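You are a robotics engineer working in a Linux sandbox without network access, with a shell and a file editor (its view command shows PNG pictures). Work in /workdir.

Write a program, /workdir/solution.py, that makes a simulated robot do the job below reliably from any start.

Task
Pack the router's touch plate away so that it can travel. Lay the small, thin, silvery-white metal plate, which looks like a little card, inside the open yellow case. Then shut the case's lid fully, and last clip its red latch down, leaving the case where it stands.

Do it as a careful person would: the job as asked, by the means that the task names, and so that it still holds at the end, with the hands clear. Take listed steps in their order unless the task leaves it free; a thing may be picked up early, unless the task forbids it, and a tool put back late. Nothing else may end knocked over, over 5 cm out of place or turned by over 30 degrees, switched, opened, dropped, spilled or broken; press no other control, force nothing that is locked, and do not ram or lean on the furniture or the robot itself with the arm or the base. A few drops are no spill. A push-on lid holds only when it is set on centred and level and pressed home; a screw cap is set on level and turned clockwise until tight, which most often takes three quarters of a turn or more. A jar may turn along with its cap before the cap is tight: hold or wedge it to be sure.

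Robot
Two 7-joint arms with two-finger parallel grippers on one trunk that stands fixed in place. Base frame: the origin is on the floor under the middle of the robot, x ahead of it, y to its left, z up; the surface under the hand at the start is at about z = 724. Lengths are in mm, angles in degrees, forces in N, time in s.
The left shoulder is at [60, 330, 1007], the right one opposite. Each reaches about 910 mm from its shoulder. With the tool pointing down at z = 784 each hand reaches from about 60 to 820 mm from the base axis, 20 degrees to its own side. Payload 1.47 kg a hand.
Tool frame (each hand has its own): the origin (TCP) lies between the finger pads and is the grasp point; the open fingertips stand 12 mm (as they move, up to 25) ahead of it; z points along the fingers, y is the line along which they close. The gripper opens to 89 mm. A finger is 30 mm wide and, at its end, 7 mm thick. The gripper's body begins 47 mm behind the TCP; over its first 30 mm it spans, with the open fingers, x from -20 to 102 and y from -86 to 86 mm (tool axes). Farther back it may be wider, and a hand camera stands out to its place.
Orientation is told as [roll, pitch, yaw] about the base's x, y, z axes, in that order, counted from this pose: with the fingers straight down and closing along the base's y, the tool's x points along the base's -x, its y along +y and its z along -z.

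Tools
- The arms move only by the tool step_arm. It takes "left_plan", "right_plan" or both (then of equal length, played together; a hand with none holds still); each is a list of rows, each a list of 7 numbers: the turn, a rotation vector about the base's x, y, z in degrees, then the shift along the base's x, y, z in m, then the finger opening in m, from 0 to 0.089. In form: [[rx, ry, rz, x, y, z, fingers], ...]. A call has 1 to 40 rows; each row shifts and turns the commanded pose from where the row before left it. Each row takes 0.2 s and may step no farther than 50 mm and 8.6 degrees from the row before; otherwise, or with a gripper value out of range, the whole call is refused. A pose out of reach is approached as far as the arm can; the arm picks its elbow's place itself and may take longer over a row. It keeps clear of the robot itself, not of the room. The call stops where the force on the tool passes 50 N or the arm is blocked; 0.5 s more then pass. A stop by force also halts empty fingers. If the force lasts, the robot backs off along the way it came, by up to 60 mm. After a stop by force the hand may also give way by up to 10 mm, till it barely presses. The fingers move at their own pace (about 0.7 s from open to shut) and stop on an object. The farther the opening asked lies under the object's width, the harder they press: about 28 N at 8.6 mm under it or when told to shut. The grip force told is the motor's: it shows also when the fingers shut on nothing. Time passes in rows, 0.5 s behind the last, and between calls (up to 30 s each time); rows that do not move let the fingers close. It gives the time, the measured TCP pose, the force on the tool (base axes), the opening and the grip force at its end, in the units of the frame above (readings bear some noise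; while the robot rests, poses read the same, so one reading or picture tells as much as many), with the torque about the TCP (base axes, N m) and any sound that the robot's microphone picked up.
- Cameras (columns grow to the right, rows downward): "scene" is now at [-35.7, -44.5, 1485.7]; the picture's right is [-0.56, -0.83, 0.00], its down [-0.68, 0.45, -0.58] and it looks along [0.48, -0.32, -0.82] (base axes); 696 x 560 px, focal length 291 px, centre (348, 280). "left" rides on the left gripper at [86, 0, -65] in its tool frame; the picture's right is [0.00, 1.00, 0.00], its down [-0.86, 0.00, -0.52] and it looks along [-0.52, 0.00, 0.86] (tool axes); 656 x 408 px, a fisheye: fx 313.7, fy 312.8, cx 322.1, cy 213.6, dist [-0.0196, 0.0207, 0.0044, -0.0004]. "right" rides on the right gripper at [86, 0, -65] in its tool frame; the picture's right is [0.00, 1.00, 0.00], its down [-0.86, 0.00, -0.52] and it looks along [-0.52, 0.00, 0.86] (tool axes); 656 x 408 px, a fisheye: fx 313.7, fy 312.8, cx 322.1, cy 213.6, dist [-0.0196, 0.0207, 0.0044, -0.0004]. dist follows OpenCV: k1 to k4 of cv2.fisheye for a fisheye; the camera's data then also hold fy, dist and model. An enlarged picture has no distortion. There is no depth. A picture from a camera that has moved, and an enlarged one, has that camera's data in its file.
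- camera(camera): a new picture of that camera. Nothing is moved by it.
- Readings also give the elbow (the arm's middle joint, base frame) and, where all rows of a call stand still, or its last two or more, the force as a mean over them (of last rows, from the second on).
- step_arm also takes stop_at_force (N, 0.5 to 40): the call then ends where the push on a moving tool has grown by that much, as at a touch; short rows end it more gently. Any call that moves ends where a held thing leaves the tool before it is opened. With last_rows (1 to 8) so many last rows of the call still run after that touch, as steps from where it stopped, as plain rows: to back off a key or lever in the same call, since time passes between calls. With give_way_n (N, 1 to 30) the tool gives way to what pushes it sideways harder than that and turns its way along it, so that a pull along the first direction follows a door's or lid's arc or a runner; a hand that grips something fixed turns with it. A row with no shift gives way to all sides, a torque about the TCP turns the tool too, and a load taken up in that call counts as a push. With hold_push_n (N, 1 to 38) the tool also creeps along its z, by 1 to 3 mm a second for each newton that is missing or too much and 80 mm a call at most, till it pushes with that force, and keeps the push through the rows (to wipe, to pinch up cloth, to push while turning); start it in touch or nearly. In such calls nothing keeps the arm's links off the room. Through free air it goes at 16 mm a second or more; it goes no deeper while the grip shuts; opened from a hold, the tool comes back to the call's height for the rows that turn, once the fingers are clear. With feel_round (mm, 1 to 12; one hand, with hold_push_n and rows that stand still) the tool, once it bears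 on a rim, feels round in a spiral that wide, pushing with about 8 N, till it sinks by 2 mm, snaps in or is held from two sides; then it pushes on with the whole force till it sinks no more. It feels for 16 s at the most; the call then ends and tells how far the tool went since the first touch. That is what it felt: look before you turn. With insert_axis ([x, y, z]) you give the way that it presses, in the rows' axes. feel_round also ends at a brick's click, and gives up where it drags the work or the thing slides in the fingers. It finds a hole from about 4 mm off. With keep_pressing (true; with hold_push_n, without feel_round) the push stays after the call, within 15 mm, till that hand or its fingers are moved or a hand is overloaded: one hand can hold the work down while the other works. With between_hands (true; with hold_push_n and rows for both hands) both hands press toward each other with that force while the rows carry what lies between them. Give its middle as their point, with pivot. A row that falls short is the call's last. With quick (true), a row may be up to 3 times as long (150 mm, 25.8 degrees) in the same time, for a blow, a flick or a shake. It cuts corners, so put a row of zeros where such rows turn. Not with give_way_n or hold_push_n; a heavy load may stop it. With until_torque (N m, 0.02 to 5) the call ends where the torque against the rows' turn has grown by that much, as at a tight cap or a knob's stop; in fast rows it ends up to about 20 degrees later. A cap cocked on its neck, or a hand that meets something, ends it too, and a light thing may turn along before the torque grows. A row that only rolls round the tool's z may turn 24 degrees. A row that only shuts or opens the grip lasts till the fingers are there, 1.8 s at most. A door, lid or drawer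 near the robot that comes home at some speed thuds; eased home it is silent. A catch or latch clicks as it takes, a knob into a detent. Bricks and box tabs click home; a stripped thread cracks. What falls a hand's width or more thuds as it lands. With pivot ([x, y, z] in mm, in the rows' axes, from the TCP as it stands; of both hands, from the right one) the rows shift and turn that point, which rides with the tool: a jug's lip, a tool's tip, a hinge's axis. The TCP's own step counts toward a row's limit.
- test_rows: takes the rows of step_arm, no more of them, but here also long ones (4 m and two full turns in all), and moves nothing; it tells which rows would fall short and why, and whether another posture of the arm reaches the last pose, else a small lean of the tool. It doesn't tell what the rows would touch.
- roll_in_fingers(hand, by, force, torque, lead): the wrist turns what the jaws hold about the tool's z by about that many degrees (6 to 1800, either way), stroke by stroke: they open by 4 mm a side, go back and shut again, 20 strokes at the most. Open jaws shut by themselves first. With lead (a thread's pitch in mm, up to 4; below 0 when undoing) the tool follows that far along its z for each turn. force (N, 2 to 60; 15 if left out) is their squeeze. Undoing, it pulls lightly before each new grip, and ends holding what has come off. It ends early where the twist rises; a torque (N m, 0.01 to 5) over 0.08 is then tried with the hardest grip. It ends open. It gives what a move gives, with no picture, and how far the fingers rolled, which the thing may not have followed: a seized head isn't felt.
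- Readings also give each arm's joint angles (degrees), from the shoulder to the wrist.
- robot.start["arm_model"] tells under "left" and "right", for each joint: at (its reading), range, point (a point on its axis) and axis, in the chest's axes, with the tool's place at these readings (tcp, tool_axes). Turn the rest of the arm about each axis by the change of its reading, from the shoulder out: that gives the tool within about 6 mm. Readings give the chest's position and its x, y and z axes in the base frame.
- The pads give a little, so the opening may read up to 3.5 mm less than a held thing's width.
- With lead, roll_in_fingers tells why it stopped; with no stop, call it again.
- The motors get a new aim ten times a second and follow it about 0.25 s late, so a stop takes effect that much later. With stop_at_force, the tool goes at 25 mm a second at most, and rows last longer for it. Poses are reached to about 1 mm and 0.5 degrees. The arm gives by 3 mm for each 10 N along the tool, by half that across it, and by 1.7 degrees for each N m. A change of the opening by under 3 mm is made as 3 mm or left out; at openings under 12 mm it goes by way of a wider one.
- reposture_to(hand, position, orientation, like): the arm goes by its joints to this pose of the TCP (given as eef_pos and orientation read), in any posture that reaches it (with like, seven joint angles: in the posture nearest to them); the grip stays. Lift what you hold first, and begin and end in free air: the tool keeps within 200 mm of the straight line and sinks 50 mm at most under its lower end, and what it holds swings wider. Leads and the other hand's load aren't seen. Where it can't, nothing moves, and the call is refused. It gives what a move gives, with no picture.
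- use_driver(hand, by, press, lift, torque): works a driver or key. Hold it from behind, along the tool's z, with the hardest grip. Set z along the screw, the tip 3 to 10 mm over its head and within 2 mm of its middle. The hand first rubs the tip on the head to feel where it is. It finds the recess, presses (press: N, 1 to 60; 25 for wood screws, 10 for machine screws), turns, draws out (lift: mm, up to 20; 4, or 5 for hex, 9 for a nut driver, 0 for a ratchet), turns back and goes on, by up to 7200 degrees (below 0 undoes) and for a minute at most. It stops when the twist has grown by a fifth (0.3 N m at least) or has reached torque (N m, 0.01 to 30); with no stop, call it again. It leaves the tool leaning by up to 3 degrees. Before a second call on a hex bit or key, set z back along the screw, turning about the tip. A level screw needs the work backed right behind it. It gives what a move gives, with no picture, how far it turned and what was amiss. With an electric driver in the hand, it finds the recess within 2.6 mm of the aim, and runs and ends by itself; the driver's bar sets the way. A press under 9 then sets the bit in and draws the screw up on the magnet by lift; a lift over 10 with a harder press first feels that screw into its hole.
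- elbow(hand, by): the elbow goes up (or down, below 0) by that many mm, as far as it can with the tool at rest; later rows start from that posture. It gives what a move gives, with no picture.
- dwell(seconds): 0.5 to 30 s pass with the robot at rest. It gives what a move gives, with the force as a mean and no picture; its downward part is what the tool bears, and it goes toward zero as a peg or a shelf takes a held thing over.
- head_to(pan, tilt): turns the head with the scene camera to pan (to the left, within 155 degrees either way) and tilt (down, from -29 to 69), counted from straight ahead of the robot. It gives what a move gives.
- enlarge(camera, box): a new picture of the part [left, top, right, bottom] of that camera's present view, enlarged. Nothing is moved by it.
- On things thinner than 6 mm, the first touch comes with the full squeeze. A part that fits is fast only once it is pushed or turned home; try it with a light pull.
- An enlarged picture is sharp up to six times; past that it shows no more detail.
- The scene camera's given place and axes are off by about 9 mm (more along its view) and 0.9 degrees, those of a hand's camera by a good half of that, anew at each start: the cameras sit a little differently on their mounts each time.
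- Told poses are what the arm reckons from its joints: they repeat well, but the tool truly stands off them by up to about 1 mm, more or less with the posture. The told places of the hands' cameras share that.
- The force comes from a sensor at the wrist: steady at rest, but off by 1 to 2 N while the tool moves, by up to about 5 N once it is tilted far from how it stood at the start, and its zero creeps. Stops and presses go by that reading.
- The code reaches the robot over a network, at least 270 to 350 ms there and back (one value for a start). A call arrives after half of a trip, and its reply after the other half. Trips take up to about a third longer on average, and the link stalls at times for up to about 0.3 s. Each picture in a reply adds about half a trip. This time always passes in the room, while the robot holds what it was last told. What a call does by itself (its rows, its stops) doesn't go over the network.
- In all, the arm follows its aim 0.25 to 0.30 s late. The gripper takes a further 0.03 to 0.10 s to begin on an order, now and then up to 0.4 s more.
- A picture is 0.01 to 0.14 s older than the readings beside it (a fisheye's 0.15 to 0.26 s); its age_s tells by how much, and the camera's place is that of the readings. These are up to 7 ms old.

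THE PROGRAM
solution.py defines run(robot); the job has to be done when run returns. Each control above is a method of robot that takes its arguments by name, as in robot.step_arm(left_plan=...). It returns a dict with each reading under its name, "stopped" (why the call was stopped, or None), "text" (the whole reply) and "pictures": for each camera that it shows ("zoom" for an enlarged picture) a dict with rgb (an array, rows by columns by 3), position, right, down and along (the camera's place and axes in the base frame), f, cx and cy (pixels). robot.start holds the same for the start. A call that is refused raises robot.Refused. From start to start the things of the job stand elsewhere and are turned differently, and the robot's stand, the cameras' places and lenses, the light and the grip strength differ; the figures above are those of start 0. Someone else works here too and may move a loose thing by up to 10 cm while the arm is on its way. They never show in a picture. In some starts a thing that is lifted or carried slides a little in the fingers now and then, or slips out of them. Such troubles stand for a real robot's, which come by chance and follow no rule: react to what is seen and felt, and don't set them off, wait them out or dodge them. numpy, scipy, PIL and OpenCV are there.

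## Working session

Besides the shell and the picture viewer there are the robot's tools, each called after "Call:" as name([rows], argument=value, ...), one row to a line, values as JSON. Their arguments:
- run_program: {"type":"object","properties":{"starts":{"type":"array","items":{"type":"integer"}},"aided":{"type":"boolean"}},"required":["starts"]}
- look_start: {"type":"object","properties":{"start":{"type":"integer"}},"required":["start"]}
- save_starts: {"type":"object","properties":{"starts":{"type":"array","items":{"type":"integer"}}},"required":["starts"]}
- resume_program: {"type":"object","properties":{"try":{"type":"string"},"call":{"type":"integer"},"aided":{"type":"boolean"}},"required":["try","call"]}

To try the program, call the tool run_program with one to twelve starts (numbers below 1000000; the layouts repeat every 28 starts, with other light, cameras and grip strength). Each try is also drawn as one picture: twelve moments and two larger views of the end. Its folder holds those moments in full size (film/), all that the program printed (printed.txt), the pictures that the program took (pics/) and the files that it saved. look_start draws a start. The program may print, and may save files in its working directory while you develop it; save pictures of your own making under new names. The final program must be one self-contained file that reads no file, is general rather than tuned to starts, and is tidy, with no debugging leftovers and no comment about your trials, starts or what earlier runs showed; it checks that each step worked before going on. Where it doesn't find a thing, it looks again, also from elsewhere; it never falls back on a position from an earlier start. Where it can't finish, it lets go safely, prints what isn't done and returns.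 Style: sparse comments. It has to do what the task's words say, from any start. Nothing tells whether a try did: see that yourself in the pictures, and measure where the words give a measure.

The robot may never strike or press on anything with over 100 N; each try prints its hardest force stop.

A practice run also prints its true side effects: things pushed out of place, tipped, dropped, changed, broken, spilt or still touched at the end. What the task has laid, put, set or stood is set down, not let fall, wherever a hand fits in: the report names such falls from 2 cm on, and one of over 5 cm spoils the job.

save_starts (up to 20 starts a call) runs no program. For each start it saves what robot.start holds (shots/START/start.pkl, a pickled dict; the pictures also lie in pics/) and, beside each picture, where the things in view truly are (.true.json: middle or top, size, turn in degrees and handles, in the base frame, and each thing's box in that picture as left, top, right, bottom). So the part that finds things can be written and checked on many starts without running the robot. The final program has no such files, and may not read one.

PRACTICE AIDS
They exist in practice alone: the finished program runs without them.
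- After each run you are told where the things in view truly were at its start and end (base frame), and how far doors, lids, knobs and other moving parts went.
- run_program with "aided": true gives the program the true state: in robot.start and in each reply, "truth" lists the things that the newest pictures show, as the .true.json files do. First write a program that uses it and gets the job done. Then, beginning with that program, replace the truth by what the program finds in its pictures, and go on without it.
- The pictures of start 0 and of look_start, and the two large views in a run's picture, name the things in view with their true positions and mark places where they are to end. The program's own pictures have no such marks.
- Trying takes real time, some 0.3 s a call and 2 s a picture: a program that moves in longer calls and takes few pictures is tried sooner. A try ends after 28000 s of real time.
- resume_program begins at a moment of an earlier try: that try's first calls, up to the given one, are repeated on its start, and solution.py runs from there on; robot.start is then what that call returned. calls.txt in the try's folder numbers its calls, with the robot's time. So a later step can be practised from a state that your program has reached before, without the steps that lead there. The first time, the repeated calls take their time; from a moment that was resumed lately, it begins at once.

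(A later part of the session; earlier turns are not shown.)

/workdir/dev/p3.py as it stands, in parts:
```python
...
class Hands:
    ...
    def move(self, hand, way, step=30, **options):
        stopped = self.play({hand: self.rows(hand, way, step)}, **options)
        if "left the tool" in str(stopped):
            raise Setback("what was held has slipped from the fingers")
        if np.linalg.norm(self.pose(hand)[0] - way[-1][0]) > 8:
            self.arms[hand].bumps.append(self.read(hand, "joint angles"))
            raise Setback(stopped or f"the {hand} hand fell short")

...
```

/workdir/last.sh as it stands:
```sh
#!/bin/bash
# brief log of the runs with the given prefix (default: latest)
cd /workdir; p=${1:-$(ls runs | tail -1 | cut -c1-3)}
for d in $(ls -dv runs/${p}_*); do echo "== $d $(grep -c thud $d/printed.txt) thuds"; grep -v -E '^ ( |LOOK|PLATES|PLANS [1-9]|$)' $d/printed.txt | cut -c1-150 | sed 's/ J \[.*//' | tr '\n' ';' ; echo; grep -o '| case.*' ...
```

Call:
run_program(starts=[23,24,25,26,27,2,37,44,31,33], aided=true)

```text
start 23: the program ran to its end; ended at 3325 s after 1227 calls; force stops 0; side effects: touch plate tipped; touch plate was dropped, not set down; aluminium touch plate was let fall 7 cm into its place; picture: runs/023_start23/film.png
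truly, at the start (base frame, mm): aluminium touch plate middle [342.0, 47.0, 725.0], turned -88.0 degrees; yellow case top [592.0, -70.0, 728.0], turned -75.0 degrees; tool case lid middle [558.0, 54.0, 853.0], turned to 105.0 degrees (shut 0.0, open 105.0); red case latch middle [557.0, 60.0, 956.0], turned to 80.0 degrees (shut 0.0, open 80.0); blast gate middle [497.0, -460.0, 1152.0], slid to 0.0 (shut 0.0, open 68.0); control box plug middle [650.0, 300.0, 774.0], turned 180.0 degrees; orange-ringed surfacing router bit middle [545.0, 410.0, 755.0], turned 180.0 degrees
truly, at the end (base frame, mm): aluminium touch plate middle [391.0, -82.0, 736.0], turned -133.0 degrees; yellow case top [592.0, -70.0, 728.0], turned -75.0 degrees; tool case lid middle [558.0, 54.0, 853.0], turned to 105.0 degrees (shut 0.0, open 105.0); red case latch middle [557.0, 60.0, 956.0], turned to 80.0 degrees (shut 0.0, open 80.0); blast gate middle [497.0, -460.0, 1152.0], slid to 0.0 (shut 0.0, open 68.0); yellow-ringed vee router bit middle [545.0, 500.0, 759.0], turned 180.0 degrees; extractor switch middle [338.0, -345.0, 665.0], slid to -0.0 (shut 0.0, open 30.0)
truly, parts that move: tool case lid turns from 0 (shut) to 105 (open) degrees: 105 at the start, 105 to 105 on the way, 105 at the end; red case latch turns from 0 (shut) to 80 (open) degrees: 80 at the start, 80 to 80 on the way, 80 at the end; blast gate slides from 0 (shut) to 68 (open) mm: 0 at the start, 0 to 0 on the way, 0 at the end; extractor switch slides from 0 (shut) to 30 (open) mm: -0 at the start, -0 to -0 on the way, -0 at the end; emergency stop slides from 0 (shut) to 8 (open) mm: 0 at the start, 0 to 0 on the way, 0 at the end; program dial turns from 0 (shut) to 180 (open) degrees: 0 at the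 start, 0 to 0 on the way, 0 at the end; Start button slides from 0 (shut) to 3 (open) mm: -0 at the start, -0 to -0 on the way, -0 at the end; Hold button slides from 0 (shut) to 3 (open) mm: -0 at the start, -0 to -0 on the way, -0 at the end
-1.1] w=88.8 J=[-22, -51, 0, 139, 0, 92, 74]   
   t=3309 step l p=[584.9, 534.4, 857.9] F=[-0.6, 0.1, -0.7] w=43.9 J=[-21, 24, 0, 103, 0, 52, 75]   
 TOOK left (25.0, 44, 180) J [-21, 24, 0, 103, 0, 52, 75]
 LOOK True [592.3 -70.5 285.1 104.5 724.2] sd [0.4 0.4 0.2 0.3] err [ 0.3 -0.5  0.1 -0.5] 3.1s
 PLATES [(0.06, [577.5, 430.5], 96), (0.04, [675.0, 445.5], 112), (0.03, [694.5, 472.5], 16)] ([391.0, -82.0, 736.0], -133.0, 90)
stow_plate: the plate is not where it was seen
   t=3317 step l p=[584.1, 534.8, 927.0] F=[-0.7, 0.0, -0.9] w=43.9 J=[-21, 20, -1, 98, 0, 62, 75]   
   t=3322 step l p=[265.8, 409.3, 1074.1] F=[-0.3, 0.6, -0.9] w=43.9 J=[-22, -51, 0, 139, 1, 92, 74]   
   t=3323 repo l p=[215.8, 486.1, 1073.8] F=[-0.4, 0.5, -0.7] w=43.9 J=[-45, -51, 0, 139, 0, 92, 75]   
   t=3325 step l p=[215.7, 485.4, 1074.3] F=[-0.4, 0.0, -0.9] w=88.8 J=[-45, -51, 0, 139, 0, 92, 75]   
Not done: the plate is not in the case; the lid is not shut; the latch is not clipped
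real 6157 cpu 1264

start 24: the program ran to its end; ended at 516 s after 190 calls; force stops 0; side effects: none; picture: runs/023_start24/film.png
truly, at the start (base frame, mm): aluminium touch plate middle [242.0, 3.0, 725.0], turned 55.0 degrees; yellow case top [586.0, -133.0, 728.0], turned 108.0 degrees; tool case lid middle [626.0, -255.0, 853.0], turned to 105.0 degrees (shut 0.0, open 105.0); red case latch middle [629.0, -262.0, 956.0], turned to 80.0 degrees (shut 0.0, open 80.0); pencil middle [471.0, -266.0, 728.0], turned 180.0 degrees; orange-ringed surfacing router bit middle [495.0, 160.0, 755.0], turned 180.0 degrees; control box plug middle [600.0, 50.0, 774.0], turned 180.0 degrees; blast gate middle [447.0, -710.0, 1152.0], slid to 0.0 (shut 0.0, open 68.0)
truly, at the end (base frame, mm): tool case lid middle [585.0, -126.0, 820.0], turned to -0.0 degrees (shut 0.0, open 105.0); red case latch middle [559.0, -48.0, 778.0], turned to 0.0 degrees (shut 0.0, open 80.0); blast gate middle [447.0, -710.0, 1152.0], slid to 0.0 (shut 0.0, open 68.0); Z minus button middle [520.0, 500.0, 782.0], slid to -0.0 (shut 0.0, open 3.0); Probe button middle [520.0, 458.0, 782.0], slid to -0.0 (shut 0.0, open 3.0); Reset button middle [520.0, 422.0, 782.0], slid to -0.0 (shut 0.0, open 3.0); Y minus button middle [520.0, 565.0, 782.0], slid to -0.0 (shut 0.0, open 3.0); extractor switch middle [288.0, -595.0, 665.0], slid to -0.0 (shut 0.0, open 30.0); Park button middle [548.0, 458.0, 782.0], slid to -0.0 (shut 0.0, open 3.0); program dial middle [536.0, 374.0, 788.0], turned to 0.0 degrees (shut 0.0, open 180.0); X plus button middle [548.0, 536.0, 782.0], slid to -0.0 (shut 0.0, open 3.0); Hold button middle [548.0, 422.0, 782.0], slid to -0.0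 (shut 0.0, open 3.0)
truly, parts that move: tool case lid turns from 0 (shut) to 105 (open) degrees: 105 at the start, -0 to 105 on the way, -0 at the end; red case latch turns from 0 (shut) to 80 (open) degrees: 80 at the start, 0 to 80 on the way, 0 at the end; blast gate slides from 0 (shut) to 68 (open) mm: 0 at the start, 0 to 0 on the way, 0 at the end; Z minus button slides from 0 (shut) to 3 (open) mm: -0 at the start, -0 to -0 on the way, -0 at the end; Probe button slides from 0 (shut) to 3 (open) mm: -0 at the start, -0 to -0 on the way, -0 at the end; Reset button slides from 0 (shut) to 3 (open) mm: -0 at the start, -0 to -0 on the way, -0 at the end; Y minus button slides from 0 (shut) to 3 (open) mm: -0 at the start, -0 to -0 on the way, -0 at the end; Park button slides from 0 (shut) to 3 (open) mm: -0 at the start, -0 to -0 on the way, -0 at the end
, 38, 50]   | case [585.0, -126.0, 728.0] 109.0 tilt 0 lid -0.0 latch 0.0 plate [580.0, -118.0, 729.0] 139.0 0
   t=496 step l p=[547.0, -6.8, 851.4] F=[-0.4, -0.1, -1.0] w=0.0 J=[31, 26, 2, 104, 6, 44, 137]   
   t=501 step l p=[240.5, 204.4, 1073.9] F=[-0.1, -0.2, -0.4] w=0.0 J=[30, -52, 2, 140, 2, 92, 141]   
   t=503 repo l p=[215.6, 486.0, 1073.7] F=[-0.1, 0.0, -0.8] w=0.0 J=[-45, -51, 0, 139, 0, 92, 75]   
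   t=505 step l p=[215.9, 485.7, 1073.7] F=[-0.1, 0.0, -1.0] w=88.8 J=[-45, -51, 0, 139, 0, 92, 75]   
   t=507 step r p=[611.6, -249.1, 847.0] F=[0.4, 0.0, -0.6] w=0.0 J=[10, 22, -8, 111, 29, 46, 52]   
   t=512 step r p=[277.9, -298.2, 1073.6] F=[-0.1, -0.2, -0.3] w=0.0 J=[10, -52, -1, 139, -1, 92, 79]   
   t=514 repo r p=[215.4, -486.2, 1074.3] F=[0.2, -0.3, -0.5] w=0.0 J=[-45, -51, 0, 139, 0, 92, 75]   
   t=516 step r p=[215.4, -485.5, 1074.2] F=[0.2, 0.0, -0.5] w=88.8 J=[-45, -51, 0, 139, 0, 92, 75]   
Done: plate in the case, lid shut, latch clipped.
real 1108 cpu 165

start 25: the program ran to its end; ended at 292 s after 119 calls; force stops 0; side effects: none; picture: runs/023_start25/film.png
truly, at the start (base frame, mm): aluminium touch plate middle [291.0, 210.0, 725.0], turned -77.0 degrees; yellow case top [372.0, -149.0, 728.0], turned 25.0 degrees; tool case lid middle [255.0, -202.0, 853.0], turned to 105.0 degrees (shut 0.0, open 105.0); red case latch middle [249.0, -205.0, 956.0], turned to 80.0 degrees (shut 0.0, open 80.0); yellow tool case middle [375.0, -148.0, 755.0], turned 25.0 degrees
truly, at the end (base frame, mm): tool case lid middle [376.0, -146.0, 820.0], turned to -0.0 degrees (shut 0.0, open 105.0); Z minus button middle [520.0, 500.0, 782.0], slid to -0.0 (shut 0.0, open 3.0); Probe button middle [520.0, 458.0, 782.0], slid to -0.0 (shut 0.0, open 3.0); Reset button middle [520.0, 422.0, 782.0], slid to -0.0 (shut 0.0, open 3.0); Y minus button middle [520.0, 565.0, 782.0], slid to -0.0 (shut 0.0, open 3.0); extractor switch middle [288.0, -595.0, 665.0], slid to -0.0 (shut 0.0, open 30.0); Park button middle [548.0, 458.0, 782.0], slid to -0.0 (shut 0.0, open 3.0); program dial middle [536.0, 374.0, 788.0], turned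 to 0.0 degrees (shut 0.0, open 180.0); X plus button middle [548.0, 536.0, 782.0], slid to -0.0 (shut 0.0, open 3.0); Hold button middle [548.0, 422.0, 782.0], slid to -0.0 (shut 0.0, open 3.0)
truly, parts that move: tool case lid turns from 0 (shut) to 105 (open) degrees: 105 at the start, -0 to 105 on the way, -0 at the end; red case latch turns from 0 (shut) to 80 (open) degrees: 80 at the start, -0 to 80 on the way, -0 at the end; Z minus button slides from 0 (shut) to 3 (open) mm: -0 at the start, -0 to -0 on the way, -0 at the end; Probe button slides from 0 (shut) to 3 (open) mm: -0 at the start, -0 to -0 on the way, -0 at the end; Reset button slides from 0 (shut) to 3 (open) mm: -0 at the start, -0 to -0 on the way, -0 at the end; Y minus button slides from 0 (shut) to 3 (open) mm: -0 at the start, -0 to -0 on the way, -0 at the end; Park button slides from 0 (shut) to 3 (open) mm: -0 at the start, -0 to -0 on the way, -0 at the end; program dial turns from 0 (shut) to 180 (open) degrees: 0 at the start, 0 to 0 on the way, 0 at the end
4, 60, -20]   | case [374.0, -148.0, 728.0] 24.0 tilt 0 lid -0.0 latch -0.0 plate [400.0, -136.0, 729.0] -158.0 0
   t=271 step r p=[511.9, -124.4, 844.2] F=[0.4, -0.4, -0.1] w=0.0 J=[22, 26, -6, 103, 22, 70, -19]   
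   t=275 step r p=[259.7, -239.2, 1074.3] F=[0.6, 0.0, -0.1] w=0.0 J=[24, -52, 1, 139, 0, 92, 0]   
   t=278 repo r p=[215.3, -485.6, 1074.2] F=[0.4, 0.0, 0.2] w=0.0 J=[-45, -51, 0, 139, 0, 92, 75]   
   t=280 step r p=[215.8, -485.7, 1074.3] F=[0.4, -0.2, -0.1] w=88.7 J=[-45, -51, 0, 139, 0, 92, 75]   
   t=282 step l p=[265.6, -173.0, 848.8] F=[-0.3, -0.2, -0.8] w=0.0 J=[65, 17, 5, 119, -17, 36, -74]   
   t=286 step l p=[143.3, 126.5, 1074.1] F=[0.2, -0.3, -0.8] w=0.0 J=[67, -52, 1, 140, 0, 92, -91]   
   t=290 repo l p=[215.7, 485.3, 1074.3] F=[0.1, -0.5, -0.6] w=0.0 J=[-44, -51, 0, 139, 0, 92, 76]   
   t=292 step l p=[215.9, 485.2, 1074.1] F=[0.1, -0.5, -0.6] w=88.7 J=[-44, -51, 0, 139, 0, 92, 75]   
Done: plate in the case, lid shut, latch clipped.
real 673 cpu 74

start 26: the program ran to its end; ended at 362 s after 139 calls; force stops 0; side effects: none; picture: runs/023_start26/film.png
truly, at the start (base frame, mm): aluminium touch plate middle [367.0, 103.0, 725.0], turned -74.0 degrees; yellow case top [535.0, -178.0, 728.0], turned 95.0 degrees; tool case lid middle [545.0, -306.0, 853.0], turned to 105.0 degrees (shut 0.0, open 105.0); red case latch middle [546.0, -313.0, 956.0], turned to 80.0 degrees (shut 0.0, open 80.0)
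truly, at the end (base frame, mm): tool case lid middle [536.0, -177.0, 820.0], turned to -0.0 degrees (shut 0.0, open 105.0); red case latch middle [529.0, -95.0, 778.0], turned to -0.0 degrees (shut 0.0, open 80.0)
truly, parts that move: tool case lid turns from 0 (shut) to 105 (open) degrees: 105 at the start, -0 to 105 on the way, -0 at the end; red case latch turns from 0 (shut) to 80 (open) degrees: 80 at the start, -0 to 80 on the way, -0 at the end; program dial turns from 0 (shut) to 180 (open) degrees: 0 at the start, 0 to 0 on the way, 0 at the end; Reset button slides from 0 (shut) to 3 (open) mm: -0 at the start, -0 to -0 on the way, -0 at the end; Probe button slides from 0 (shut) to 3 (open) mm: -0 at the start, -0 to -0 on the way, -0 at the end; Hold button slides from 0 (shut) to 3 (open) mm: -0 at the start, -0 to -0 on the way, -0 at the end; extractor switch slides from 0 (shut) to 30 (open) mm: -0 at the start, -0 to -0 on the way, -0 at the end; pliers handle turns from -14 (shut) to 8 (open) degrees: 0 at the start, 0 to 0 on the way, 0 at the end
0.0 J=[37, 33, 4, 107, -6, 27, 139] r p=[542.2, -285.2, 775.4] F=[0.5, 0.8, 0.4] w=0.0 J=[5, 21, -7, 128, 53, 37, 37]   
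   t=342 step l p=[511.8, -56.0, 850.3] F=[-0.4, 0.0, -0.2] w=0.0 J=[37, 24, 4, 110, -5, 34, 138]   
   t=347 step l p=[225.9, 188.2, 1072.8] F=[-0.7, -0.1, -0.1] w=0.0 J=[36, -52, 3, 140, 2, 92, 132]   
   t=350 repo l p=[215.7, 485.6, 1074.2] F=[-0.4, -0.2, 0.0] w=0.0 J=[-45, -51, 0, 139, 0, 92, 75]   
   t=352 step l p=[215.8, 485.7, 1074.2] F=[-0.6, -0.1, -0.2] w=88.8 J=[-45, -51, 0, 139, 0, 92, 75]   
   t=354 step r p=[533.1, -316.1, 837.7] F=[0.3, 1.0, 0.3] w=0.0 J=[4, 11, -12, 129, 44, 44, 43]   
   t=358 step r p=[280.0, -323.1, 1074.7] F=[0.1, 0.5, 0.4] w=0.0 J=[0, -51, 1, 139, 0, 92, 84]   
   t=360 repo r p=[215.2, -486.2, 1073.9] F=[0.1, 0.5, 0.3] w=0.0 J=[-45, -51, 0, 139, 0, 92, 75]   
   t=362 step r p=[215.5, -485.9, 1073.9] F=[0.0, 0.6, 0.4] w=88.8 J=[-45, -51, 0, 139, 0, 92, 75]   
Done: plate in the case, lid shut, latch clipped.
real 814 cpu 99

start 27: the program ran to its end; ended at 269 s after 117 calls; force stops 0; side effects: none; picture: runs/023_start27/film.png
truly, at the start (base frame, mm): aluminium touch plate middle [348.0, -108.0, 725.0], turned -96.0 degrees; yellow case top [467.0, -118.0, 728.0], turned 111.0 degrees; tool case lid middle [513.0, -238.0, 853.0], turned to 105.0 degrees (shut 0.0, open 105.0); red case latch middle [515.0, -245.0, 956.0], turned to 80.0 degrees (shut 0.0, open 80.0); orange-ringed surfacing router bit middle [495.0, 160.0, 755.0], turned 180.0 degrees; green-ringed dovetail router bit middle [495.0, 190.0, 757.0], turned 180.0 degrees; control box plug middle [600.0, 50.0, 774.0], turned 180.0 degrees; stick battery middle [565.0, 165.0, 770.0], turned -90.0 degrees; blue-ringed ball router bit middle [495.0, 220.0, 760.0], turned 180.0 degrees; yellow tool case middle [466.0, -115.0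, 755.0], turned 111.0 degrees; yellow-ringed vee router bit middle [495.0, 250.0, 759.0], turned 180.0 degrees; blast gate middle [447.0, -710.0, 1152.0], slid to 0.0 (shut 0.0, open 68.0); beech bit block middle [495.0, 220.0, 739.0], turned 180.0 degrees; red-ringed straight router bit middle [495.0, 280.0, 761.0], turned 180.0 degrees; router plug middle [686.0, 50.0, 774.0], turned 180.0 degrees; control box cord middle [576.0, 206.0, 740.0]
truly, at the end (base frame, mm): tool case lid middle [468.0, -117.0, 820.0], turned to -0.0 degrees (shut 0.0, open 105.0); red case latch middle [437.0, -40.0, 778.0], turned to -0.0 degrees (shut 0.0, open 80.0); blast gate middle [447.0, -710.0, 1152.0], slid to 0.0 (shut 0.0, open 68.0); Z minus button middle [520.0, 500.0, 782.0], slid to -0.0 (shut 0.0, open 3.0); Probe button middle [520.0, 458.0, 782.0], slid to -0.0 (shut 0.0, open 3.0); Reset button middle [520.0, 422.0, 782.0], slid to -0.0 (shut 0.0, open 3.0); Y minus button middle [520.0, 565.0, 782.0], slid to -0.0 (shut 0.0, open 3.0); extractor switch middle [288.0, -595.0, 665.0], slid to -0.0 (shut 0.0, open 30.0); Park button middle [548.0, 458.0, 782.0], slid to -0.0 (shut 0.0, open 3.0); program dial middle [536.0, 374.0, 788.0], turned to 0.0 degrees (shut 0.0, open 180.0); X plus button middle [548.0, 536.0, 782.0], slid to -0.0 (shut 0.0, open 3.0); Hold button middle [548.0, 422.0, 782.0], slid to -0.0 (shut 0.0, open 3.0)
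truly, parts that move: tool case lid turns from 0 (shut) to 105 (open) degrees: 105 at the start, -0 to 105 on the way, -0 at the end; red case latch turns from 0 (shut) to 80 (open) degrees: 80 at the start, -0 to 80 on the way, -0 at the end; blast gate slides from 0 (shut) to 68 (open) mm: 0 at the start, 0 to 0 on the way, 0 at the end; Z minus button slides from 0 (shut) to 3 (open) mm: -0 at the start, -0 to -0 on the way, -0 at the end; Probe button slides from 0 (shut) to 3 (open) mm: -0 at the start, -0 to -0 on the way, -0 at the end; Reset button slides from 0 (shut) to 3 (open) mm: -0 at the start, -0 to -0 on the way, -0 at the end; Y minus button slides from 0 (shut) to 3 (open) mm: -0 at the start, -0 to -0 on the way, -0 at the end; Park button slides from 0 (shut) to 3 (open) mm: -0 at the start, -0 to -0 on the way, -0 at the end
.0 J=[41, 18, 0, 138, -18, 6, 138] r p=[507.9, -215.2, 780.4] F=[-0.4, 1.0, 0.1] w=0.0 J=[12, 19, -2, 127, 24, 40, 59]   
   t=251 step l p=[404.9, 2.6, 840.9] F=[0.1, -0.1, 0.3] w=0.0 J=[38, 4, 6, 142, -10, 16, 132]   
   t=255 step l p=[220.2, 179.0, 1073.9] F=[-0.1, 0.0, -0.2] w=0.0 J=[40, -51, 2, 139, 1, 92, 121]   
   t=257 repo l p=[215.3, 486.2, 1074.2] F=[-0.2, 0.2, 0.1] w=0.0 J=[-45, -51, 0, 139, 0, 92, 75]   
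   t=259 step l p=[215.6, 485.9, 1074.1] F=[-0.1, -0.1, 0.0] w=88.7 J=[-45, -51, 0, 139, 0, 92, 75]   
   t=261 step r p=[514.5, -232.3, 847.7] F=[-0.2, 0.6, -0.2] w=0.0 J=[11, 11, -5, 124, 20, 50, 61]   
   t=265 step r p=[275.0, -283.9, 1074.0] F=[0.0, 0.5, 0.1] w=0.0 J=[11, -51, 0, 139, 0, 92, 80]   
   t=267 repo r p=[214.7, -486.0, 1074.0] F=[-0.4, 0.6, 0.1] w=0.0 J=[-45, -51, 0, 139, 0, 92, 75]   
   t=269 step r p=[215.1, -485.8, 1074.0] F=[-0.5, 0.5, 0.2] w=88.7 J=[-45, -51, 0, 139, 0, 92, 75]   
Done: plate in the case, lid shut, latch clipped.
real 626 cpu 65

start 2: the program ran to its end; ended at 334 s after 127 calls; force stops 0; side effects: none; picture: runs/023_start2/film.png
truly, at the start (base frame, mm): aluminium touch plate middle [355.0, 206.0, 725.0], turned 63.0 degrees; yellow case top [311.0, 42.0, 728.0], turned 122.0 degrees; tool case lid middle [379.0, -67.0, 853.0], turned to 105.0 degrees (shut 0.0, open 105.0); red case latch middle [383.0, -73.0, 956.0], turned to 80.0 degrees (shut 0.0, open 80.0); orange-ringed surfacing router bit middle [495.0, 160.0, 755.0], turned 180.0 degrees; green-ringed dovetail router bit middle [495.0, 190.0, 757.0], turned 180.0 degrees; blue-ringed ball router bit middle [495.0, 220.0, 760.0], turned 180.0 degrees; yellow-ringed vee router bit middle [495.0, 250.0, 759.0], turned 180.0 degrees; red-ringed straight router bit middle [495.0, 280.0, 761.0], turned 180.0 degrees; stick battery middle [565.0, 165.0, 770.0], turned -90.0 degrees; yellow tool case middle [309.0, 45.0, 755.0], turned 122.0 degrees; beech bit block middle [495.0, 220.0, 739.0], turned 180.0 degrees; program dial middle [536.0, 374.0, 788.0], turned to 0.0 degrees (shut 0.0, open 180.0)
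truly, at the end (base frame, mm): tool case lid middle [311.0, 43.0, 820.0], turned to -0.0 degrees (shut 0.0, open 105.0); red case latch middle [265.0, 112.0, 778.0], turned to -0.0 degrees (shut 0.0, open 80.0); Z minus button middle [520.0, 500.0, 782.0], slid to -0.0 (shut 0.0, open 3.0); Probe button middle [520.0, 458.0, 782.0], slid to -0.0 (shut 0.0, open 3.0); Reset button middle [520.0, 422.0, 782.0], slid to -0.0 (shut 0.0, open 3.0); Y minus button middle [520.0, 565.0, 782.0], slid to -0.0 (shut 0.0, open 3.0); extractor switch middle [288.0, -595.0, 665.0], slid to -0.0 (shut 0.0, open 30.0); Park button middle [548.0, 458.0, 782.0], slid to -0.0 (shut 0.0, open 3.0); program dial middle [536.0, 374.0, 788.0], turned to 0.0 degrees (shut 0.0, open 180.0); X plus button middle [548.0, 536.0, 782.0], slid to -0.0 (shut 0.0, open 3.0); Hold button middle [548.0, 422.0, 782.0], slid to -0.0 (shut 0.0, open 3.0)
truly, parts that move: tool case lid turns from 0 (shut) to 105 (open) degrees: 105 at the start, -0 to 105 on the way, -0 at the end; red case latch turns from 0 (shut) to 80 (open) degrees: 80 at the start, -0 to 80 on the way, -0 at the end; program dial turns from 0 (shut) to 180 (open) degrees: 0 at the start, 0 to 0 on the way, 0 at the end; Z minus button slides from 0 (shut) to 3 (open) mm: -0 at the start, -0 to -0 on the way, -0 at the end; Probe button slides from 0 (shut) to 3 (open) mm: -0 at the start, -0 to -0 on the way, -0 at the end; Reset button slides from 0 (shut) to 3 (open) mm: -0 at the start, -0 to -0 on the way, -0 at the end; Y minus button slides from 0 (shut) to 3 (open) mm: -0 at the start, -0 to -0 on the way, -0 at the end; Park button slides from 0 (shut) to 3 (open) mm: -0 at the start, -0 to -0 on the way, -0 at the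 end
-18, 167, 36, 30, 126] r p=[373.5, -46.0, 774.9] F=[-1.3, 0.3, -0.5] w=0.0 J=[40, 19, -8, 129, 37, 50, 63]   
   t=316 step l p=[268.3, 161.5, 846.4] F=[-0.4, 0.0, -0.3] w=0.0 J=[41, -28, -17, 165, 18, 46, 138]   
   t=319 step l p=[231.8, 191.7, 1074.2] F=[0.2, -0.1, -0.3] w=0.0 J=[35, -51, 2, 139, 2, 92, 162]   
   t=322 repo l p=[215.0, 485.5, 1073.4] F=[0.0, -0.1, -0.1] w=0.0 J=[-45, -51, 0, 139, 0, 92, 75]   
   t=324 step l p=[215.4, 485.3, 1073.7] F=[0.1, -0.2, -0.2] w=88.8 J=[-45, -51, 0, 139, 0, 92, 75]   
   t=326 step r p=[399.6, -65.0, 837.4] F=[-1.2, 0.3, -0.5] w=0.0 J=[38, 13, -11, 125, 30, 60, 66]   
   t=330 step r p=[232.0, -195.0, 1073.5] F=[0.1, -0.1, -0.6] w=0.0 J=[35, -51, 2, 139, 1, 92, 95]   
   t=332 repo r p=[215.2, -485.8, 1074.5] F=[-0.2, 0.4, -0.3] w=0.0 J=[-45, -51, 0, 139, 0, 92, 75]   
   t=334 step r p=[215.4, -485.5, 1074.4] F=[-0.2, 0.3, -0.2] w=88.8 J=[-45, -51, 0, 139, 0, 92, 75]   
Done: plate in the case, lid shut, latch clipped.
real 750 cpu 103

start 37: the program ran to its end; ended at 696 s after 272 calls; force stops 0; side effects: none; picture: runs/023_start37/film.png
truly, at the start (base frame, mm): aluminium touch plate middle [233.0, -246.0, 725.0], turned -179.0 degrees; yellow case top [593.0, -303.0, 728.0], turned 90.0 degrees; tool case lid middle [593.0, -432.0, 853.0], turned to 105.0 degrees (shut 0.0, open 105.0); red case latch middle [593.0, -439.0, 956.0], turned to 80.0 degrees (shut 0.0, open 80.0); orange-ringed surfacing router bit middle [495.0, 110.0, 755.0], turned 180.0 degrees; control box plug middle [600.0, 0.0, 774.0], turned 180.0 degrees; green-ringed dovetail router bit middle [495.0, 140.0, 757.0], turned 180.0 degrees; stick battery middle [565.0, 115.0, 770.0], turned -90.0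 degrees; blue-ringed ball router bit middle [495.0, 170.0, 760.0], turned 180.0 degrees; pencil middle [510.0, -437.0, 728.0], turned 180.0 degrees; yellow-ringed vee router bit middle [495.0, 200.0, 759.0], turned 180.0 degrees; beech bit block middle [495.0, 170.0, 739.0], turned 180.0 degrees; red-ringed straight router bit middle [495.0, 230.0, 761.0], turned 180.0 degrees
truly, at the end (base frame, mm): tool case lid middle [591.0, -299.0, 820.0], turned to -0.0 degrees (shut 0.0, open 105.0); red case latch middle [591.0, -216.0, 778.0], turned to 0.0 degrees (shut 0.0, open 80.0); blast gate middle [447.0, -760.0, 1152.0], slid to 0.0 (shut 0.0, open 68.0); Y minus button middle [520.0, 515.0, 782.0], slid to -0.0 (shut 0.0, open 3.0); Z minus button middle [520.0, 450.0, 782.0], slid to -0.0 (shut 0.0, open 3.0); Probe button middle [520.0, 408.0, 782.0], slid to -0.0 (shut 0.0, open 3.0); Reset button middle [520.0, 372.0, 782.0], slid to -0.0 (shut 0.0, open 3.0); X plus button middle [548.0, 486.0, 782.0], slid to -0.0 (shut 0.0, open 3.0); extractor switch middle [288.0, -645.0, 665.0], slid to -0.0 (shut 0.0, open 30.0); X minus button middle [548.0, 544.0, 782.0], slid to -0.0 (shut 0.0, open 3.0); Park button middle [548.0, 408.0, 782.0], slid to -0.0 (shut 0.0, open 3.0)
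truly, parts that move: tool case lid turns from 0 (shut) to 105 (open) degrees: 105 at the start, -0 to 105 on the way, -0 at the end; red case latch turns from 0 (shut) to 80 (open) degrees: 80 at the start, -0 to 80 on the way, 0 at the end; Y minus button slides from 0 (shut) to 3 (open) mm: -0 at the start, -0 to -0 on the way, -0 at the end; Z minus button slides from 0 (shut) to 3 (open) mm: -0 at the start, -0 to -0 on the way, -0 at the end; Probe button slides from 0 (shut) to 3 (open) mm: -0 at the start, -0 to -0 on the way, -0 at the end; Reset button slides from 0 (shut) to 3 (open) mm: -0 at the start, -0 to -0 on the way, -0 at the end; X plus button slides from 0 (shut) to 3 (open) mm: -0 at the start, -0 to -0 on the way, -0 at the end; X minus button slides from 0 (shut) to 3 (open) mm: -0 at the start, -0 to -0 on the way, -0 at the end
 99, 8, 58, 77]   | case [592.0, -300.0, 728.0] 90.0 tilt 0 lid -0.0 latch 0.0 plate [591.0, -274.0, 729.0] -120.0 0
   t=676 step l p=[562.8, -164.9, 835.8] F=[-0.1, -0.2, -0.3] w=0.0 J=[48, 40, -3, 93, -3, 23, 105]   
   t=681 step l p=[217.8, 175.5, 1074.5] F=[0.5, 0.4, -0.5] w=0.0 J=[45, -51, 0, 139, 0, 92, 101]   
   t=684 repo l p=[216.1, 485.9, 1074.0] F=[0.6, 0.0, -0.4] w=0.0 J=[-45, -51, 0, 139, 0, 92, 75]   
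   t=686 step l p=[216.5, 485.6, 1074.0] F=[0.3, -0.1, -0.6] w=88.8 J=[-45, -51, 0, 139, 0, 92, 75]   
   t=688 step r p=[606.4, -413.3, 847.5] F=[0.5, -0.1, 0.2] w=0.0 J=[-9, 32, -2, 92, 8, 68, 77]   
   t=692 step r p=[276.8, -362.3, 1073.6] F=[0.6, -0.5, 0.0] w=0.0 J=[-8, -52, 0, 140, 0, 92, 83]   
   t=694 repo r p=[214.8, -486.0, 1073.9] F=[0.5, -0.3, -0.1] w=0.0 J=[-45, -51, 0, 139, 0, 92, 75]   
   t=696 step r p=[215.3, -485.8, 1074.0] F=[0.2, -0.1, 0.2] w=88.8 J=[-45, -51, 0, 139, 0, 92, 75]   
Done: plate in the case, lid shut, latch clipped.
real 1520 cpu 250

start 44: the program ran to its end; ended at 278 s after 117 calls; force stops 0; side effects: none; picture: runs/023_start44/film.png
truly, at the start (base frame, mm): aluminium touch plate middle [423.0, -46.0, 725.0], turned 15.0 degrees; yellow case top [562.0, -254.0, 728.0], turned 72.0 degrees; tool case lid middle [522.0, -376.0, 853.0], turned to 105.0 degrees (shut 0.0, open 105.0); red case latch middle [520.0, -383.0, 956.0], turned to 80.0 degrees (shut 0.0, open 80.0); blast gate middle [447.0, -760.0, 1152.0], slid to 0.0 (shut 0.0, open 68.0); pencil middle [510.0, -435.0, 728.0], turned 180.0 degrees
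truly, at the end (base frame, mm): tool case lid middle [562.0, -251.0, 820.0], turned to -0.0 degrees (shut 0.0, open 105.0); red case latch middle [589.0, -173.0, 778.0], turned to -0.0 degrees (shut 0.0, open 80.0); Z minus button middle [520.0, 450.0, 782.0], slid to -0.0 (shut 0.0, open 3.0); Probe button middle [520.0, 408.0, 782.0], slid to -0.0 (shut 0.0, open 3.0); Reset button middle [520.0, 372.0, 782.0], slid to -0.0 (shut 0.0, open 3.0); X plus button middle [548.0, 486.0, 782.0], slid to -0.0 (shut 0.0, open 3.0); extractor switch middle [288.0, -645.0, 665.0], slid to -0.0 (shut 0.0, open 30.0); Park button middle [548.0, 408.0, 782.0], slid to -0.0 (shut 0.0, open 3.0)
truly, parts that move: tool case lid turns from 0 (shut) to 105 (open) degrees: 105 at the start, -0 to 105 on the way, -0 at the end; red case latch turns from 0 (shut) to 80 (open) degrees: 80 at the start, -0 to 80 on the way, -0 at the end; blast gate slides from 0 (shut) to 68 (open) mm: 0 at the start, 0 to 0 on the way, 0 at the end; Y minus button slides from 0 (shut) to 3 (open) mm: -0 at the start, -0 to -0 on the way, -0 at the end; Z minus button slides from 0 (shut) to 3 (open) mm: -0 at the start, -0 to -0 on the way, -0 at the end; Probe button slides from 0 (shut) to 3 (open) mm: -0 at the start, -0 to -0 on the way, -0 at the end; Reset button slides from 0 (shut) to 3 (open) mm: -0 at the start, -0 to -0 on the way, -0 at the end; X plus button slides from 0 (shut) to 3 (open) mm: -0 at the start, -0 to -0 on the way, -0 at the end
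 w=0.0 J=[39, 53, 2, 72, 4, 43, 108] r p=[533.1, -353.1, 780.5] F=[0.2, 0.3, 0.6] w=0.0 J=[-5, 23, -4, 120, 25, 47, 83]   
   t=258 step l p=[589.4, -128.8, 849.5] F=[-0.1, -0.5, 0.0] w=0.0 J=[39, 44, 2, 77, 4, 47, 107]   
   t=263 step l p=[226.8, 185.7, 1075.5] F=[-0.5, 0.1, 0.1] w=0.0 J=[37, -51, 2, 139, 2, 92, 109]   
   t=266 repo l p=[215.1, 485.6, 1074.3] F=[-0.1, 0.1, 0.4] w=0.0 J=[-45, -51, 0, 139, 0, 92, 75]   
   t=268 step l p=[215.4, 485.2, 1074.3] F=[0.0, 0.1, 0.4] w=88.8 J=[-45, -51, 0, 139, 0, 92, 75]   
   t=270 step r p=[538.3, -374.4, 846.5] F=[0.0, -0.1, 1.0] w=0.0 J=[-6, 17, -6, 116, 21, 57, 85]   
   t=274 step r p=[278.4, -349.3, 1074.2] F=[-0.3, 0.2, 0.5] w=0.0 J=[-6, -51, 1, 139, 0, 92, 105]   
   t=275 repo r p=[215.2, -486.0, 1073.9] F=[-0.1, 0.5, 0.5] w=0.0 J=[-45, -51, 0, 139, 0, 92, 75]   
   t=277 step r p=[215.6, -485.6, 1073.9] F=[0.0, 0.5, 0.7] w=88.8 J=[-45, -51, 0, 139, 0, 92, 75]   
Done: plate in the case, lid shut, latch clipped.
real 659 cpu 70

start 31: the program ran to its end; ended at 368 s after 147 calls; force stops 0; side effects: none; picture: runs/023_start31/film.png
truly, at the start (base frame, mm): aluminium touch plate middle [365.0, 84.0, 725.0], turned 102.0 degrees; yellow case top [620.0, -92.0, 728.0], turned -119.0 degrees; tool case lid middle [681.0, 20.0, 853.0], turned to 105.0 degrees (shut 0.0, open 105.0); red case latch middle [685.0, 27.0, 956.0], turned to 80.0 degrees (shut 0.0, open 80.0); orange-ringed surfacing router bit middle [495.0, 210.0, 755.0], turned 180.0 degrees; green-ringed dovetail router bit middle [495.0, 240.0, 757.0], turned 180.0 degrees; blue-ringed ball router bit middle [495.0, 270.0, 760.0], turned 180.0 degrees; yellow-ringed vee router bit middle [495.0, 300.0, 759.0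], turned 180.0 degrees; stick battery middle [565.0, 215.0, 770.0], turned -90.0 degrees; red-ringed straight router bit middle [495.0, 330.0, 761.0], turned 180.0 degrees; beech bit block middle [495.0, 270.0, 739.0], turned 180.0 degrees; control box plug middle [600.0, 100.0, 774.0], turned 180.0 degrees; control box cord middle [576.0, 256.0, 740.0]
truly, at the end (base frame, mm): tool case lid middle [618.0, -94.0, 820.0], turned to -0.0 degrees (shut 0.0, open 105.0); red case latch middle [579.0, -168.0, 778.0], turned to 0.0 degrees (shut 0.0, open 80.0); blast gate middle [447.0, -660.0, 1152.0], slid to 0.0 (shut 0.0, open 68.0); extractor switch middle [288.0, -545.0, 665.0], slid to -0.0 (shut 0.0, open 30.0); Reset button middle [520.0, 472.0, 782.0], slid to -0.0 (shut 0.0, open 3.0); Probe button middle [520.0, 508.0, 782.0], slid to -0.0 (shut 0.0, open 3.0); Z minus button middle [520.0, 550.0, 782.0], slid to -0.0 (shut 0.0, open 3.0); program dial middle [536.0, 424.0, 788.0], turned to 0.0 degrees (shut 0.0, open 180.0); Y minus button middle [520.0, 615.0, 782.0], slid to -0.0 (shut 0.0, open 3.0); Hold button middle [548.0, 472.0, 782.0], slid to -0.0 (shut 0.0, open 3.0); Park button middle [548.0, 508.0, 782.0], slid to -0.0 (shut 0.0, open 3.0)
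truly, parts that move: tool case lid turns from 0 (shut) to 105 (open) degrees: 105 at the start, -0 to 105 on the way, -0 at the end; red case latch turns from 0 (shut) to 80 (open) degrees: 80 at the start, 0 to 80 on the way, 0 at the end; Reset button slides from 0 (shut) to 3 (open) mm: -0 at the start, -0 to -0 on the way, -0 at the end; Probe button slides from 0 (shut) to 3 (open) mm: -0 at the start, -0 to -0 on the way, -0 at the end; Z minus button slides from 0 (shut) to 3 (open) mm: -0 at the start, -0 to -0 on the way, -0 at the end; program dial turns from 0 (shut) to 180 (open) degrees: 0 at the start, 0 to 0 on the way, 0 at the end; Y minus button slides from 0 (shut) to 3 (open) mm: -0 at the start, -0 to -0 on the way, -0 at the end; Hold button slides from 0 (shut) to 3 (open) mm: -0 at the start, -0 to -0 on the way, -0 at the end
, 22, -5, 127, 57, 25, 80]   | case [618.0, -95.0, 728.0] -118.0 tilt 0 lid -0.0 latch 0.0 plate [599.0, -99.0, 729.0] 152.0 0
   t=348 step r p=[548.7, -224.0, 840.0] F=[0.6, -0.6, -0.1] w=0.0 J=[18, 10, -10, 131, 46, 31, 88]   
   t=352 step r p=[274.1, -283.3, 1075.4] F=[0.4, -0.8, 0.5] w=0.0 J=[13, -52, 0, 139, 0, 92, 131]   
   t=354 repo r p=[214.8, -485.3, 1074.2] F=[0.1, -0.2, 0.5] w=0.0 J=[-45, -52, 0, 139, 0, 92, 75]   
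   t=356 step r p=[215.1, -484.9, 1074.2] F=[0.2, -0.3, 0.3] w=88.8 J=[-45, -52, 0, 139, 0, 92, 75]   
   t=358 step l p=[672.1, 5.3, 848.6] F=[0.3, 0.4, 0.2] w=0.0 J=[24, 55, 2, 55, 7, 71, 86]   
   t=363 step l p=[253.8, 226.2, 1073.4] F=[0.2, 0.2, 0.2] w=0.0 J=[26, -51, 1, 139, 1, 92, 89]   
   t=366 repo l p=[215.1, 485.7, 1074.1] F=[0.1, 0.1, 0.3] w=0.0 J=[-45, -51, 0, 139, 0, 92, 75]   
   t=368 step l p=[215.6, 485.3, 1074.1] F=[0.0, -0.1, 0.2] w=88.8 J=[-45, -51, 0, 139, 0, 92, 75]   
Done: plate in the case, lid shut, latch clipped.
real 834 cpu 104

start 33: the program ran to its end; ended at 740 s after 268 calls; force stops 0; side effects: none; picture: runs/023_start33/film.png
truly, at the start (base frame, mm): aluminium touch plate middle [549.0, -84.0, 725.0], turned 38.0 degrees; yellow case top [575.0, -247.0, 728.0], turned -139.0 degrees; tool case lid middle [672.0, -163.0, 853.0], turned to 105.0 degrees (shut 0.0, open 105.0); red case latch middle [677.0, -158.0, 956.0], turned to 80.0 degrees (shut 0.0, open 80.0); orange-ringed surfacing router bit middle [545.0, 160.0, 755.0], turned 180.0 degrees; green-ringed dovetail router bit middle [545.0, 190.0, 757.0], turned 180.0 degrees; blue-ringed ball router bit middle [545.0, 220.0, 760.0], turned 180.0 degrees; stick battery middle [615.0, 165.0, 770.0], turned -90.0 degrees; yellow-ringed vee router bit middle [545.0, 250.0, 759.0], turned 180.0 degrees; control box plug middle [650.0, 50.0, 774.0], turned -180.0 degrees; beech bit block middle [545.0, 220.0, 739.0], turned -180.0 degrees; red-ringed straight router bit middle [545.0, 280.0, 761.0], turned 180.0 degrees
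truly, at the end (base frame, mm): tool case lid middle [573.0, -249.0, 820.0], turned to -0.0 degrees (shut 0.0, open 105.0); red case latch middle [510.0, -303.0, 778.0], turned to 0.0 degrees (shut 0.0, open 80.0); blast gate middle [497.0, -710.0, 1152.0], slid to 0.0 (shut 0.0, open 68.0); extractor switch middle [338.0, -595.0, 665.0], slid to -0.0 (shut 0.0, open 30.0)
truly, parts that move: tool case lid turns from 0 (shut) to 105 (open) degrees: 105 at the start, -0 to 105 on the way, -0 at the end; red case latch turns from 0 (shut) to 80 (open) degrees: 80 at the start, 0 to 80 on the way, 0 at the end; blast gate slides from 0 (shut) to 68 (open) mm: 0 at the start, 0 to 0 on the way, 0 at the end; extractor switch slides from 0 (shut) to 30 (open) mm: -0 at the start, -0 to -0 on the way, -0 at the end; pliers handle turns from -14 (shut) to 8 (open) degrees: 0 at the start, 0 to 0 on the way, 0 at the end; Space key slides from 0 (shut) to 2 (open) mm: -0 at the start, -0 to -0 on the way, -0 at the end
 146, 37, 17, 107]   | case [574.0, -249.0, 728.0] -139.0 tilt 0 lid -0.0 latch 0.0 plate [552.0, -267.0, 729.0] 41.0 0
   t=720 step r p=[471.7, -337.0, 847.5] F=[0.1, -0.5, 0.0] w=0.0 J=[6, -5, -9, 148, 20, 28, 119]   
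   t=724 step r p=[280.6, -333.3, 1073.6] F=[0.0, -0.5, -0.2] w=0.0 J=[0, -52, 0, 140, 0, 92, 140]   
   t=726 repo r p=[215.6, -486.0, 1074.1] F=[-0.1, -0.5, 0.1] w=0.0 J=[-45, -51, 0, 139, 0, 92, 75]   
   t=728 step r p=[215.9, -485.8, 1074.2] F=[-0.1, -0.5, 0.2] w=88.9 J=[-45, -51, 0, 139, 0, 92, 75]   
   t=730 step l p=[649.7, -148.4, 841.6] F=[0.1, 0.7, 0.4] w=0.0 J=[35, 58, -1, 54, 26, 54, 59]   
   t=735 step l p=[230.0, 192.2, 1072.7] F=[0.1, 0.5, 0.1] w=0.0 J=[39, -52, 0, 140, 0, 92, 77]   
   t=738 repo l p=[214.8, 485.2, 1074.1] F=[0.3, 0.5, -0.3] w=0.0 J=[-45, -51, 0, 139, 0, 92, 75]   
   t=740 step l p=[215.7, 485.9, 1073.9] F=[0.1, 0.8, -0.2] w=88.9 J=[-45, -51, 0, 139, 0, 92, 75]   
Done: plate in the case, lid shut, latch clipped.
real 1539 cpu 270
```

```bash
cd /workdir; ./last.sh 023 | grep -v '^| case' | sed 's/; the commanded pose is now the measured one//g; s/Done: plate.*clipped\./DONE/; s/what was held has slipped from the fingers/SLIP/g; s/stow_plate: //g; s/the plate is not where it was seen/NOTTHERE/g; s/25.0, //g; s/ TOOK //g' | cut -c1-900
```

```text
== runs/023_start2 0 thuds
left (44, 180);NOTTHERE;left (44, 180);right (-1, 90, 15);right (0, 10, 12);right (0, 25, 10);left (0, 8, -20);DONE;real 750 cpu 103;
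== runs/023_start23 0 thuds
left (44, 0);SLIP;left (44, 0);the fingers missed the plate;right (44, 180);the fingers missed the plate;right (44, 180);the fingers missed the plate;left (44, 0);the fingers missed the plate;right (44, 180);the fingers missed the plate;right (44, 180);the fingers missed the plate;left (44, 0);the fingers missed the plate;left (44, 0);NOTTHERE;left (44, 0);NOTTHERE;left (44, 0);NOTTHERE;left (44, 0);NOTTHERE;left (44, 180);NOTTHERE;left (44, 180);NOTTHERE;Not done: the plate is not in the case; the lid is not shut; the latch is not clipped;real 6157 cpu 1264;
== runs/023_start24 0 thuds
right (44, 180);the fingers missed the plate;right (44, 180);SLIP;right (44, 180);SLIP;left (60.0, 76, 270);right (1, 90, 15);right (0, 50, 0);right (0, 15, -10);left (0, 8, 0);DONE;real 1108 cpu 165;
== runs/023_start25 1 thuds
right (44, 180);right (1, 90, 15);right (180, 50, -24);left (0, 8, -10);right (0, 15, -20);DONE;real 673 cpu 74;
== runs/023_start26 0 thuds
left (44, 0);the fingers missed the plate;left (44, 0);right (1, 90, 15);right (0, 50, 0);right (0, 25, -10);left (0, 8, 10);DONE;real 814 cpu 99;
== runs/023_start27 0 thuds
right (60.0, 76, 270);right (1, 90, 15);right (0, 50, 0);right (0, 15, 0);left (-30, 15, 10);DONE;real 626 cpu 65;
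== runs/023_start31 0 thuds
left (44, 0);SLIP;right (44, 180);left (-1, 270, 15);left (180, 10, 12);left (0, 8, 0);right (0, 25, 0);DONE;real 834 cpu 104;
== runs/023_start33 0 thuds
right (44, 180);SLIP;right (44, 180);SLIP;right (44, 0);the fingers missed the plate;left ((16, 11, 3.0), 330);right (44, 0);SLIP;right ((0, 0, 3.0), 270);right (36, 0);right (-1, 90, 30);right (0, 70, 0);left (0, 15, 20);right (0, 15, 0);DONE;real 1539 cpu 270;
== runs/023_start37 0 thuds
left (44, 180);SLIP;right (44, 180);SLIP;right (44, 180);SLIP;right (60.0, 76, 270);right (44, 180);SLIP;right (44, 180);right (1, 90, 15);right (0, 50, 0);right (0, 8, 10);left (-30, 15, 20);DONE;real 1520 cpu 250;
== runs/023_start44 1 thuds
right (44, 0);right (1, 90, 15);right (180, 40, -12);right (0, 15, 10);left (0, 8, 10);DONE;real 659 cpu 70;
```

```bash
cd /workdir; grep -n -m1 -B12 -A30 'slipped' runs/023_start23/printed.txt | grep -v 'repo\|LOOK' | sed 's/J=\[[^]]*\]//; s/case \[[^]]*\] [-0-9.]* tilt . lid [0-9.]* latch [0-9.]*//' | cut -c1-200; grep -o 'plate \[.*' runs/023_start23/printed.txt | uniq | head -40 | tr '\n' ';'
```

```text
11- PLATES [(1.22, [342.8, 50.0], 92), (0.11, [224.1, -67.1], 172), (0.06, [225.6, -40.2], 165)] ([342.0, 47.0, 725.0], -88.0, 0)
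12-   t=51 step l p=[342.5, 50.5, 793.5] F=[-0.3, 0.3, 0.1] w=44.4    
14- PLATES [(0.71, [342.8, 50.1], 92), (0.08, [222.8, -65.5], 172), (0.07, [222.8, -38.5], 168)] ([342.0, 47.0, 725.0], -88.0, 0)
15-   t=58 step l p=[342.9, 50.1, 760.4] F=[-0.3, 0.2, 0.4] w=44.4    
16-   t=59 step l p=[343.1, 50.0, 755.4] F=[-0.3, 0.7, 0.3] w=44.4    
17-   t=62 step l p=[343.5, 49.2, 747.9] F=[-0.1, 0.3, 0.3] w=44.4  STOP stopped in row  the force on the tool changed by as much as   
18-   t=65 step l p=[343.3, 49.5, 749.1] F=[1.1, 1.1, 3.0] w=24.8    |  plate [343.0, 47.0, 726.0] -88.0 0
19-   t=70 step l p=[342.8, 49.9, 821.2] F=[-1.0, -0.1, -0.6] w=24.8    |  plate [343.0, 47.0, 798.0] -88.0 0
20-   t=74 step l p=[399.4, -91.0, 821.2] F=[-0.4, -0.2, 0.1] w=13.9  STOP stopped in row  the held thing left the tool; the commanded   |  plate [387.0, -79.0, 736.0] -128.0 90
21-   t=75 step l p=[399.4, -90.9, 821.1] F=[-0.7, 0.2, -0.2] w=36.0    
22:stow_plate: what was held has slipped from the fingers
23-   t=77 step l p=[399.1, -90.9, 891.4] F=[-0.2, 0.6, -0.4] w=36.0    
24-   t=82 step l p=[198.9, 158.5, 1073.9] F=[0.0, 0.0, 0.4] w=36.0    
26-   t=88 step l p=[215.9, 485.4, 1073.8] F=[0.0, 0.2, 0.0] w=88.8    
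28- PLATES [(0.25, [390.5, -81.5], 51), (0.07, [749.0, 114.0], 104), (0.05, [549.0, 302.0], 76)] ([387.0, -79.0, 736.0], -128.0, 90)
30-   t=108 step r p=[399.5, -90.2, 1073.4] F=[-0.1, -0.4, -0.7] w=88.8    
32-   t=114 step r p=[399.2, -90.4, 1073.9] F=[-0.1, -0.3, -0.2] w=88.8    
33-   t=117 step r p=[240.1, -203.1, 1073.9] F=[-0.1, -0.6, -0.4] w=88.8    
35- PLATES [(0.33, [388.5, -82.9], 49), (0.07, [749.0, 114.0], 104), (0.05, [549.0, 302.0], 76)] ([387.0, -79.0, 736.0], -128.0, 90)
36- PLANS 4 [(41.9, 'l', (25.0, 44, 0)), (43.6, 'r', (25.0, 44, 180)), (45.1, 'l', (25.0, 44, 180))]
38-   t=139 step l p=[388.5, -83.0, 858.0] F=[-0.5, -0.3, 0.2] w=43.9    
39- TOOK left (25.0, 44, 0) J [51, 18, 0, 113, 0, 49, -79]
41- PLATES [(0.19, [389.5, -79.6], 56), (0.07, [511.5, -22.9], 92), (0.05, [507.0, -208.9], 4)] ([387.0, -79.0, 736.0], -128.0, 90)
42-   t=148 step l p=[390.0, -80.4, 792.6] F=[-0.3, 0.7, 0.3] w=43.9    
44- PLATES [(0.07, [501.6, -208.1], 1), (0.04, [280.0, -166.6], 116), (0.04, [397.0, -82.6], 56)] ([387.0, -79.0, 736.0], -128.0, 90)
45-   t=154 step l p=[389.6, -80.0, 759.9] F=[-0.4, 0.2, -0.4] w=43.9    
46-   t=156 step l p=[389.5, -79.5, 755.7] F=[-0.3, 0.1, -0.1] w=43.9    
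47-   t=159 step l p=[389.5, -79.4, 747.9] F=[-0.7, 0.3, 0.7] w=43.9  STOP stopped in row  the force on the tool changed by as much as   
48-   t=162 step l p=[389.9, -79.1, 749.2] F=[0.1, 0.0, 2.8] w=12.4    
49-   t=163 step l p=[388.9, -79.3, 747.9] F=[-0.1, 0.8, 0.3] w=43.6    
50-stow_plate: the fingers missed the plate
51-   t=165 step l p=[388.7, -79.3, 818.8] F=[-0.3, 0.5, 0.1] w=43.6    
52-   t=170 step l p=[197.9, 157.9, 1073.9] F=[-0.5, 0.2, -0.1] w=43.6    
plate [342.0, 47.0, 725.0] -88.0 0;plate [343.0, 47.0, 726.0] -88.0 0;plate [343.0, 47.0, 798.0] -88.0 0;plate [387.0, -79.0, 736.0] -128.0 90;plate [390.0, -82.0, 737.0] -133.0 90;plate [391.0, -82.0, 736.0] -133.0 90;
```

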